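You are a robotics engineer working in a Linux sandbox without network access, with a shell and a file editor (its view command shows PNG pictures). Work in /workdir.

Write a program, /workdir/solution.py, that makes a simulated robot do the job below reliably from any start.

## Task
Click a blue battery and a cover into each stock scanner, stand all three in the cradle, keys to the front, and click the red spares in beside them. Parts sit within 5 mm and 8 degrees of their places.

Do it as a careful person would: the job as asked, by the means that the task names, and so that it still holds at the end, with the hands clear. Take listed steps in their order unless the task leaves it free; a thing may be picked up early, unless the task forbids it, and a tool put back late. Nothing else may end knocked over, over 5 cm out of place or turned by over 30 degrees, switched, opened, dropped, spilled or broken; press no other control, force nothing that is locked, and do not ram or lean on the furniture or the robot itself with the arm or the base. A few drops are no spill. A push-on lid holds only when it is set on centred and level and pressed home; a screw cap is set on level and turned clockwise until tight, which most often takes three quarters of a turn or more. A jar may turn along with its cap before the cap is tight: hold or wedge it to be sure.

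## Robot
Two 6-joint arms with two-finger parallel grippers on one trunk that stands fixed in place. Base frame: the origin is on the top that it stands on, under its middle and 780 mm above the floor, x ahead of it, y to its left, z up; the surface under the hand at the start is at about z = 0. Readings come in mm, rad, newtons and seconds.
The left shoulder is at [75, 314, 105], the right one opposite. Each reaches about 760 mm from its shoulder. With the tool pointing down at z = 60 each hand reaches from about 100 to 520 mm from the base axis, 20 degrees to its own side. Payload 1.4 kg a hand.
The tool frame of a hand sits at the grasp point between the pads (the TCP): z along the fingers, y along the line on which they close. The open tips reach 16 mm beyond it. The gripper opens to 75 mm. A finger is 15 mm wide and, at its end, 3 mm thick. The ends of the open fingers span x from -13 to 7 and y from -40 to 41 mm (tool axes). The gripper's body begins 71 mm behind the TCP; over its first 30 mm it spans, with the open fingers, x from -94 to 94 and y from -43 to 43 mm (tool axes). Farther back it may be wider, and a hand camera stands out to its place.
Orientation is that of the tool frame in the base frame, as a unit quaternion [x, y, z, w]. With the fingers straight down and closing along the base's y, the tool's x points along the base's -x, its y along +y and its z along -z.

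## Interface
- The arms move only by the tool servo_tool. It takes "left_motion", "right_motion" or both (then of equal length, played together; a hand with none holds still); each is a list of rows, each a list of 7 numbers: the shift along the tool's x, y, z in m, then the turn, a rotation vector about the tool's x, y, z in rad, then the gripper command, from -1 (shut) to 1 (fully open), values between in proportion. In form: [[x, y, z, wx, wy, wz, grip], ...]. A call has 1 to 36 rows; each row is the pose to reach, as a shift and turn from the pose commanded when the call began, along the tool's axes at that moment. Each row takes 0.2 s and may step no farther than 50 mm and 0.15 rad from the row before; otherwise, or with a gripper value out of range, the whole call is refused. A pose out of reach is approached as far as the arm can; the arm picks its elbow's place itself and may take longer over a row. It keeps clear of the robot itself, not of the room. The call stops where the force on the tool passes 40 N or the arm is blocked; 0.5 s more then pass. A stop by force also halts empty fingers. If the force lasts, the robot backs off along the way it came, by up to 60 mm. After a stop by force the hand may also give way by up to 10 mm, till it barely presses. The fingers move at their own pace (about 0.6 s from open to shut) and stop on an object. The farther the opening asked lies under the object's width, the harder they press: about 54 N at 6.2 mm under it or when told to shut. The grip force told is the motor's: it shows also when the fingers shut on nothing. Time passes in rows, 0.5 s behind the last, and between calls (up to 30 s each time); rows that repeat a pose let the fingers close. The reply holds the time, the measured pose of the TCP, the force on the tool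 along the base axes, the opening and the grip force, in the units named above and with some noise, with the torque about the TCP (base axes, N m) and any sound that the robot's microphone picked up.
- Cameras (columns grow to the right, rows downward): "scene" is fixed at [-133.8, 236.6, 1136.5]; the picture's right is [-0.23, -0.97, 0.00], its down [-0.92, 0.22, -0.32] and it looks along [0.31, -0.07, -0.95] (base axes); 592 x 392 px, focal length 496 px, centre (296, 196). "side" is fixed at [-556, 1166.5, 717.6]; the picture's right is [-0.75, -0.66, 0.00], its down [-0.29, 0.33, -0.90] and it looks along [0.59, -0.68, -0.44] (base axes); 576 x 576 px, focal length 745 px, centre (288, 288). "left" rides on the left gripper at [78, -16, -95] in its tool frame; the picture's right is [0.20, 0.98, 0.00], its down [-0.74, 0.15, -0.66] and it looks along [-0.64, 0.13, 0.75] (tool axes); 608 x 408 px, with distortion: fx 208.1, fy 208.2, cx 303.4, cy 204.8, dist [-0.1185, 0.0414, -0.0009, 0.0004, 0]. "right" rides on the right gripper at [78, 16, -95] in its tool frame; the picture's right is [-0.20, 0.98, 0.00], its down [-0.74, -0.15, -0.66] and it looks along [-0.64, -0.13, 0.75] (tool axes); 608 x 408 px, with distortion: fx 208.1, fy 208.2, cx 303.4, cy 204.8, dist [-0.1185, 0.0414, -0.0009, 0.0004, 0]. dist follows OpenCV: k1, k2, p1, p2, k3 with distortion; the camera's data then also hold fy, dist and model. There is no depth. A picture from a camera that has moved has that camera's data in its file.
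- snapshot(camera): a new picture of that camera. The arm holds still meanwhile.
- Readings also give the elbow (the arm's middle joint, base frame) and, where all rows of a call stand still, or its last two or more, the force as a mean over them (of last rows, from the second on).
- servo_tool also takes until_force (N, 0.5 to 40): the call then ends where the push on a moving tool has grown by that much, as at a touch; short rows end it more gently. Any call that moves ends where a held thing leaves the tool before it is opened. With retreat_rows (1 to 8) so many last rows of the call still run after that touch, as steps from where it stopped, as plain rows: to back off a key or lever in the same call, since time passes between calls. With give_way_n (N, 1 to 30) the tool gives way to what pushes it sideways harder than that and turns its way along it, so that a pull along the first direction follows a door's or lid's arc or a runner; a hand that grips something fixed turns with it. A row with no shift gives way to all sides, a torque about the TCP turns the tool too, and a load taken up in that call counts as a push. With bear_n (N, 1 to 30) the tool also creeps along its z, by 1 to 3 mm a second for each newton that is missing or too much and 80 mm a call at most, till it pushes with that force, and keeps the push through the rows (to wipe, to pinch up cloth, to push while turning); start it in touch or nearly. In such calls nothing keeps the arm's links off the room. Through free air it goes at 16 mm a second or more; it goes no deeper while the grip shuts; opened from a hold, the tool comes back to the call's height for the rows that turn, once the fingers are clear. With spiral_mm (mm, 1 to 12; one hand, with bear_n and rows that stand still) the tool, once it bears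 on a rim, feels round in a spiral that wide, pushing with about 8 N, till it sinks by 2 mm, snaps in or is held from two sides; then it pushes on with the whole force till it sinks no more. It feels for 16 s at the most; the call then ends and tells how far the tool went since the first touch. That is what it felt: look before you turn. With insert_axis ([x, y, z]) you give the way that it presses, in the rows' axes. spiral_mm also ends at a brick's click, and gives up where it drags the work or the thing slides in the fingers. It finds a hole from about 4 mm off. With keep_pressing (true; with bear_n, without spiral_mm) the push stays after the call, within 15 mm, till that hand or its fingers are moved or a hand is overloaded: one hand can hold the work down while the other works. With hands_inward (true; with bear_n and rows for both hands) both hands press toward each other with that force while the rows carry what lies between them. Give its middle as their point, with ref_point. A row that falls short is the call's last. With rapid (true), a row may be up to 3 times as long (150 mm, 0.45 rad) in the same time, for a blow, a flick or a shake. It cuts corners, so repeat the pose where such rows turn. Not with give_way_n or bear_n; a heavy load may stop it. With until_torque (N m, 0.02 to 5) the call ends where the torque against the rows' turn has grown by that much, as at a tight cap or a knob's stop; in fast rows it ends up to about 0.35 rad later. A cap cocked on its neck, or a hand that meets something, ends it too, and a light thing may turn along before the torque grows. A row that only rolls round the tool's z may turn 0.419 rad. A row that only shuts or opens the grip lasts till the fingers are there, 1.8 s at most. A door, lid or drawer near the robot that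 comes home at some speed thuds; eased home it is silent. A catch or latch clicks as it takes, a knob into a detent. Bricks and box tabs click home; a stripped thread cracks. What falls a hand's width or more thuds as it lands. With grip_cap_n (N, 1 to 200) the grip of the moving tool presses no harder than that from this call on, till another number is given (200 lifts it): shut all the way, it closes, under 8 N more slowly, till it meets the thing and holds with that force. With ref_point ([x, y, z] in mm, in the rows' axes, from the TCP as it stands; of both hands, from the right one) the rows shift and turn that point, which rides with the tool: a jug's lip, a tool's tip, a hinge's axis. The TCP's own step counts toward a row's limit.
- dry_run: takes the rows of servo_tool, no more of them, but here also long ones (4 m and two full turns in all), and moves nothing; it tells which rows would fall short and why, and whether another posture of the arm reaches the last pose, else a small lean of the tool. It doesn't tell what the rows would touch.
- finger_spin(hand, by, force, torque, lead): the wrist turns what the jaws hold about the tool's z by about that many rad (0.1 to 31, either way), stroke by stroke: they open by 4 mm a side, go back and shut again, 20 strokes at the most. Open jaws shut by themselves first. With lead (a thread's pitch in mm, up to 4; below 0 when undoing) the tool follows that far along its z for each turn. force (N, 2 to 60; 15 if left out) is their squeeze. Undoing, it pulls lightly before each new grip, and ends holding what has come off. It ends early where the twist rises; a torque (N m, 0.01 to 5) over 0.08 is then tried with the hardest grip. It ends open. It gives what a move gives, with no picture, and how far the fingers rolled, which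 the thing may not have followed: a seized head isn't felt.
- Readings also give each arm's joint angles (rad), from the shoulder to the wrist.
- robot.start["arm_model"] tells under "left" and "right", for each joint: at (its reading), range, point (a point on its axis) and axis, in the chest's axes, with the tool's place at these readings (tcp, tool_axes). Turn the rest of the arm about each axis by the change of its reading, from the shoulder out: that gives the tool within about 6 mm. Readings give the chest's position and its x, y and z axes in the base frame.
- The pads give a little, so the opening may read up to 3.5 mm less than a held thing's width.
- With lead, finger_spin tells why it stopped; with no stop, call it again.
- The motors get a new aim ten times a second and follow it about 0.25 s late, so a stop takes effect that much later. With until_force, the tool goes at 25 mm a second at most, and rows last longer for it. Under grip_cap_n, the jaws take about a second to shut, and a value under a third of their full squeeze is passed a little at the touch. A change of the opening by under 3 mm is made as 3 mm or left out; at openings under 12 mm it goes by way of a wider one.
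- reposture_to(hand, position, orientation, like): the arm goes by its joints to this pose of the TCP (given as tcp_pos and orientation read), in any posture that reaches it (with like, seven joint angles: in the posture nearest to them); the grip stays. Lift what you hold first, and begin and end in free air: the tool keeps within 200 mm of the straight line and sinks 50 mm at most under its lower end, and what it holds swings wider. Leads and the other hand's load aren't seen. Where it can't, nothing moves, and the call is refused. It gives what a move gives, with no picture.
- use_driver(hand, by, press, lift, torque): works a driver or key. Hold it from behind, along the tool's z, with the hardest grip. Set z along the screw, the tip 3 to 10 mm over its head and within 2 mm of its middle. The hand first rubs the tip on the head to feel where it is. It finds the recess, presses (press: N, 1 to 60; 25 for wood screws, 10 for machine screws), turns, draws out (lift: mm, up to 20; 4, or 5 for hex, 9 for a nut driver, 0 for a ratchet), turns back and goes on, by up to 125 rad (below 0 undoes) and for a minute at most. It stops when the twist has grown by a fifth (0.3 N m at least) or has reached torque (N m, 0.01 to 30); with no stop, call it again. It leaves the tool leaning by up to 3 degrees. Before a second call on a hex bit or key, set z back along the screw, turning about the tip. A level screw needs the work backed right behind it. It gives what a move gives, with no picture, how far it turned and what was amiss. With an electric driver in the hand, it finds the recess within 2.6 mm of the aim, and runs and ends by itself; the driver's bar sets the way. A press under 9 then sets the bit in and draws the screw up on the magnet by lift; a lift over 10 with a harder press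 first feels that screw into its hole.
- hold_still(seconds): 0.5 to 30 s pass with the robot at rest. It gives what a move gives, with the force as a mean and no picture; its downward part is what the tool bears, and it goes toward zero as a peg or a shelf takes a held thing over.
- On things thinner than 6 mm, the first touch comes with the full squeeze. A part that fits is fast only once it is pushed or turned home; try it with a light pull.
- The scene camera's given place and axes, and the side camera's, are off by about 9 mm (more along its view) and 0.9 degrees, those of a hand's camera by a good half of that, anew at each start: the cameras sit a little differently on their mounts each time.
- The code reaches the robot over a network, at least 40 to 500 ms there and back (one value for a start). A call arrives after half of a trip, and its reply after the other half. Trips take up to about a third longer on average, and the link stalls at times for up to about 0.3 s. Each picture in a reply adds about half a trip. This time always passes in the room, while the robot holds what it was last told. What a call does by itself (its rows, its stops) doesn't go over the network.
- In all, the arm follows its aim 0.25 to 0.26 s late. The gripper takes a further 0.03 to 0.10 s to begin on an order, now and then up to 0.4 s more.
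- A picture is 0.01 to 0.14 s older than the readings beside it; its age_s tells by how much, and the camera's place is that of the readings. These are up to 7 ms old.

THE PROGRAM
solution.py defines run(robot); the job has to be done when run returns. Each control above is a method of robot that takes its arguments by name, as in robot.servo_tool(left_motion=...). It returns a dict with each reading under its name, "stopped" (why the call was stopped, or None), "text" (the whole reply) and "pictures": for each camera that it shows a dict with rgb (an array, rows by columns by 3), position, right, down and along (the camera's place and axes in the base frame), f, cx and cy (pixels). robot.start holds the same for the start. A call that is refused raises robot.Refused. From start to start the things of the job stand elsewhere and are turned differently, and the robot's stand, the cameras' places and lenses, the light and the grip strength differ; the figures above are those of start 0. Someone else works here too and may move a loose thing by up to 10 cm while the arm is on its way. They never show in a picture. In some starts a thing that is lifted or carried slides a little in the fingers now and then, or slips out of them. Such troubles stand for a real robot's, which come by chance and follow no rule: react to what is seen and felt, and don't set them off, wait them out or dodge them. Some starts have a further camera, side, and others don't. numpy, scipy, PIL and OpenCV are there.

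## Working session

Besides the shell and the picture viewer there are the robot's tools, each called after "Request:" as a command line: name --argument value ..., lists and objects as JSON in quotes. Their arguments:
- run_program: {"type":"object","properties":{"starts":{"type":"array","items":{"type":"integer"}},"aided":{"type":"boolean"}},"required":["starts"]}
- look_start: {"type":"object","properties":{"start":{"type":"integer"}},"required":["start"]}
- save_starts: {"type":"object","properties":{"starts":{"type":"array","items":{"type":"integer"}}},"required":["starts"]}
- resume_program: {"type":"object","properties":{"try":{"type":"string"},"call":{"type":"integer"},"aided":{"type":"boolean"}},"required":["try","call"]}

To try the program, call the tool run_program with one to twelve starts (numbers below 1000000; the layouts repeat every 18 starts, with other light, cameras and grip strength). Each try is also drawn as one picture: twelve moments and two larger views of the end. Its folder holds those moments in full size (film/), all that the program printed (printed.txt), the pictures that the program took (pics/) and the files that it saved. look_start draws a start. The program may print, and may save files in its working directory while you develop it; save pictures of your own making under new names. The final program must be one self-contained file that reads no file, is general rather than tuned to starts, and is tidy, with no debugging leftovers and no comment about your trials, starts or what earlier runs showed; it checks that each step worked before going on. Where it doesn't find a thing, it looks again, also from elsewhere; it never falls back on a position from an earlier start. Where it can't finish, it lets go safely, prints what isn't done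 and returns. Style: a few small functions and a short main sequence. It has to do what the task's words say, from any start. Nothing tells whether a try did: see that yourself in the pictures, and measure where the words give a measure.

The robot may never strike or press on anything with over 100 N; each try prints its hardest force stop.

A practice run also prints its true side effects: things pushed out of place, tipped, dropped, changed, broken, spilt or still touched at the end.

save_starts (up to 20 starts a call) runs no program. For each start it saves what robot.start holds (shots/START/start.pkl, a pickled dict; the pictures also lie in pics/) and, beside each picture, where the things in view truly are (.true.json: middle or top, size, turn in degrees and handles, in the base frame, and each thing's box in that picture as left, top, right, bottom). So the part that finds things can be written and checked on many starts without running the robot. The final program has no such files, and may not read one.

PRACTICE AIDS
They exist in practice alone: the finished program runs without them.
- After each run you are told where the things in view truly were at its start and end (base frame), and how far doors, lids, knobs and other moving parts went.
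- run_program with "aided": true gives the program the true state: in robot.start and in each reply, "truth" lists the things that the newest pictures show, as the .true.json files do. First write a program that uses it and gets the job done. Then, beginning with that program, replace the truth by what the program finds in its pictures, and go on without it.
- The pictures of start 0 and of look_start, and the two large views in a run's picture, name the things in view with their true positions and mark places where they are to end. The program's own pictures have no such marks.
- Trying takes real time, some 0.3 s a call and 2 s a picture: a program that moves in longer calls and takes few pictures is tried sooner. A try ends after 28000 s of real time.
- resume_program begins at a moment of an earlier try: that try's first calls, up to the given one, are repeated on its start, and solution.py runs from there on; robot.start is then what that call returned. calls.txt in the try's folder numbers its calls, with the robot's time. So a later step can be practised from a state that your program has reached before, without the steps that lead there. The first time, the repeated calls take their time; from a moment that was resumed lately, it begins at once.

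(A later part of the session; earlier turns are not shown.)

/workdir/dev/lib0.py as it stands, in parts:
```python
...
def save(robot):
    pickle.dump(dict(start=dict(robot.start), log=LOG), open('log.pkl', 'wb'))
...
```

View /tmp/block96.png

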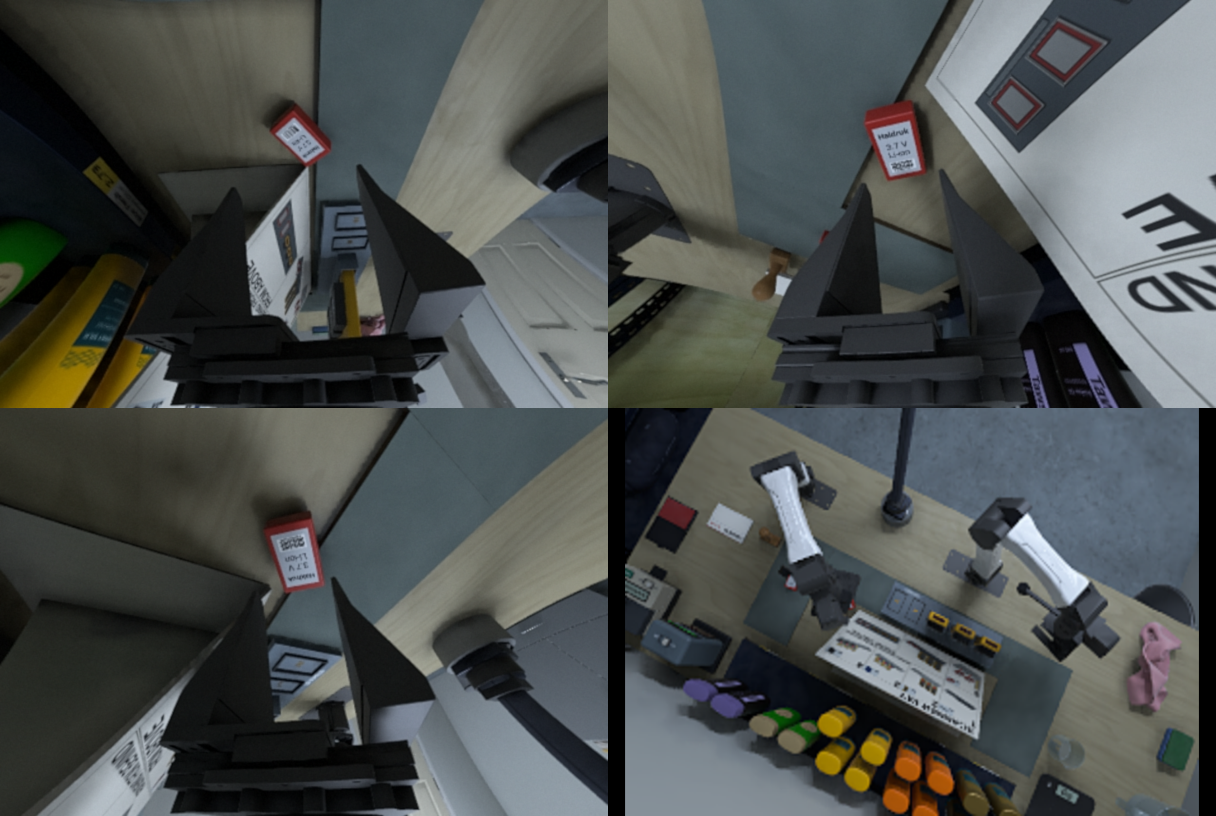

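```bash
cd /workdir/runs; python3 - <<'EOF'
from PIL import Image, ImageDraw
import glob
W=Image.new('RGB',(4*400,3*266))
for k,s in enumerate(range(90,102)):
    i=Image.open(sorted(glob.glob('040_start%d/film/11_*'%s))[0]).convert('RGB'); w,h=i.size
    i=i.crop((int(w*.12),int(h*.1),int(w*.88),int(h*.86))).resize((400,266),Image.LANCZOS); ImageDraw.Draw(i).text((4,4),str(s),fill=(255,255,0))
    W.paste(i,(400*(k%4),266*(k//4)))
W.save('/tmp/ends.png')
EOF
cat 040_start*/printed.txt | sort | uniq -c | cut -c1-130; cmp ../solution.py 040_start101/solution.py && echo "solution.py is the file that ran"
```

```text
     12 All done.
      2 add_spare: the red spare does not click
      5 add_spare: the red spare is not in the fingers
      1 add_spare: the right arm was stopped: stopped in row 3 (right hand): the arm was blocked; the commanded pose is now the me
      1 fit: the blue battery does not click
      2 fit: the blue battery is not in the fingers
      3 fit: the cover does not click
      1 stand: the scanner with cover is not in the fingers
solution.py is the file that ran
```

View /tmp/ends.png

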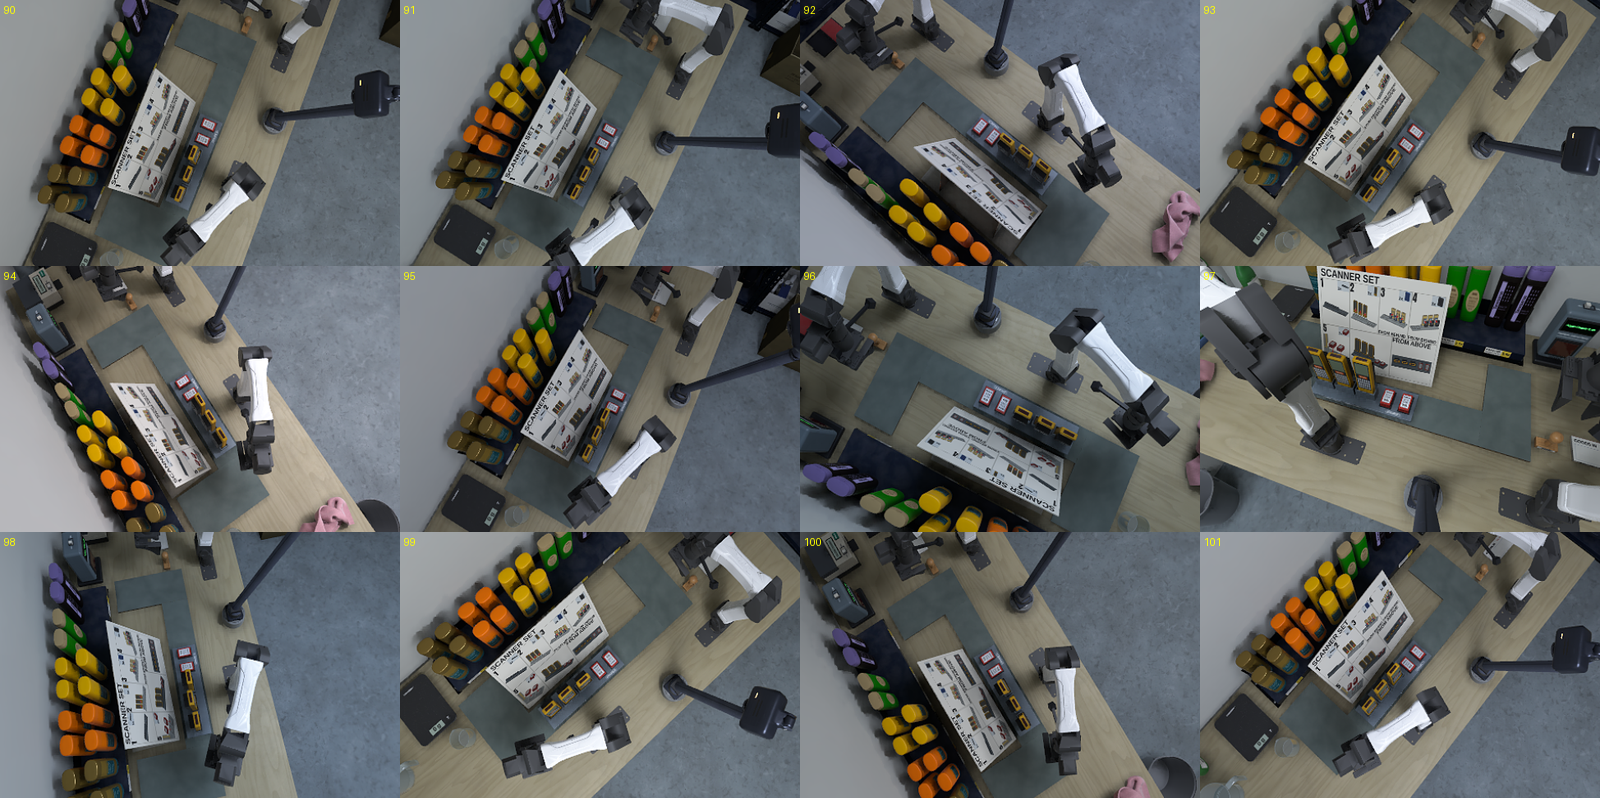

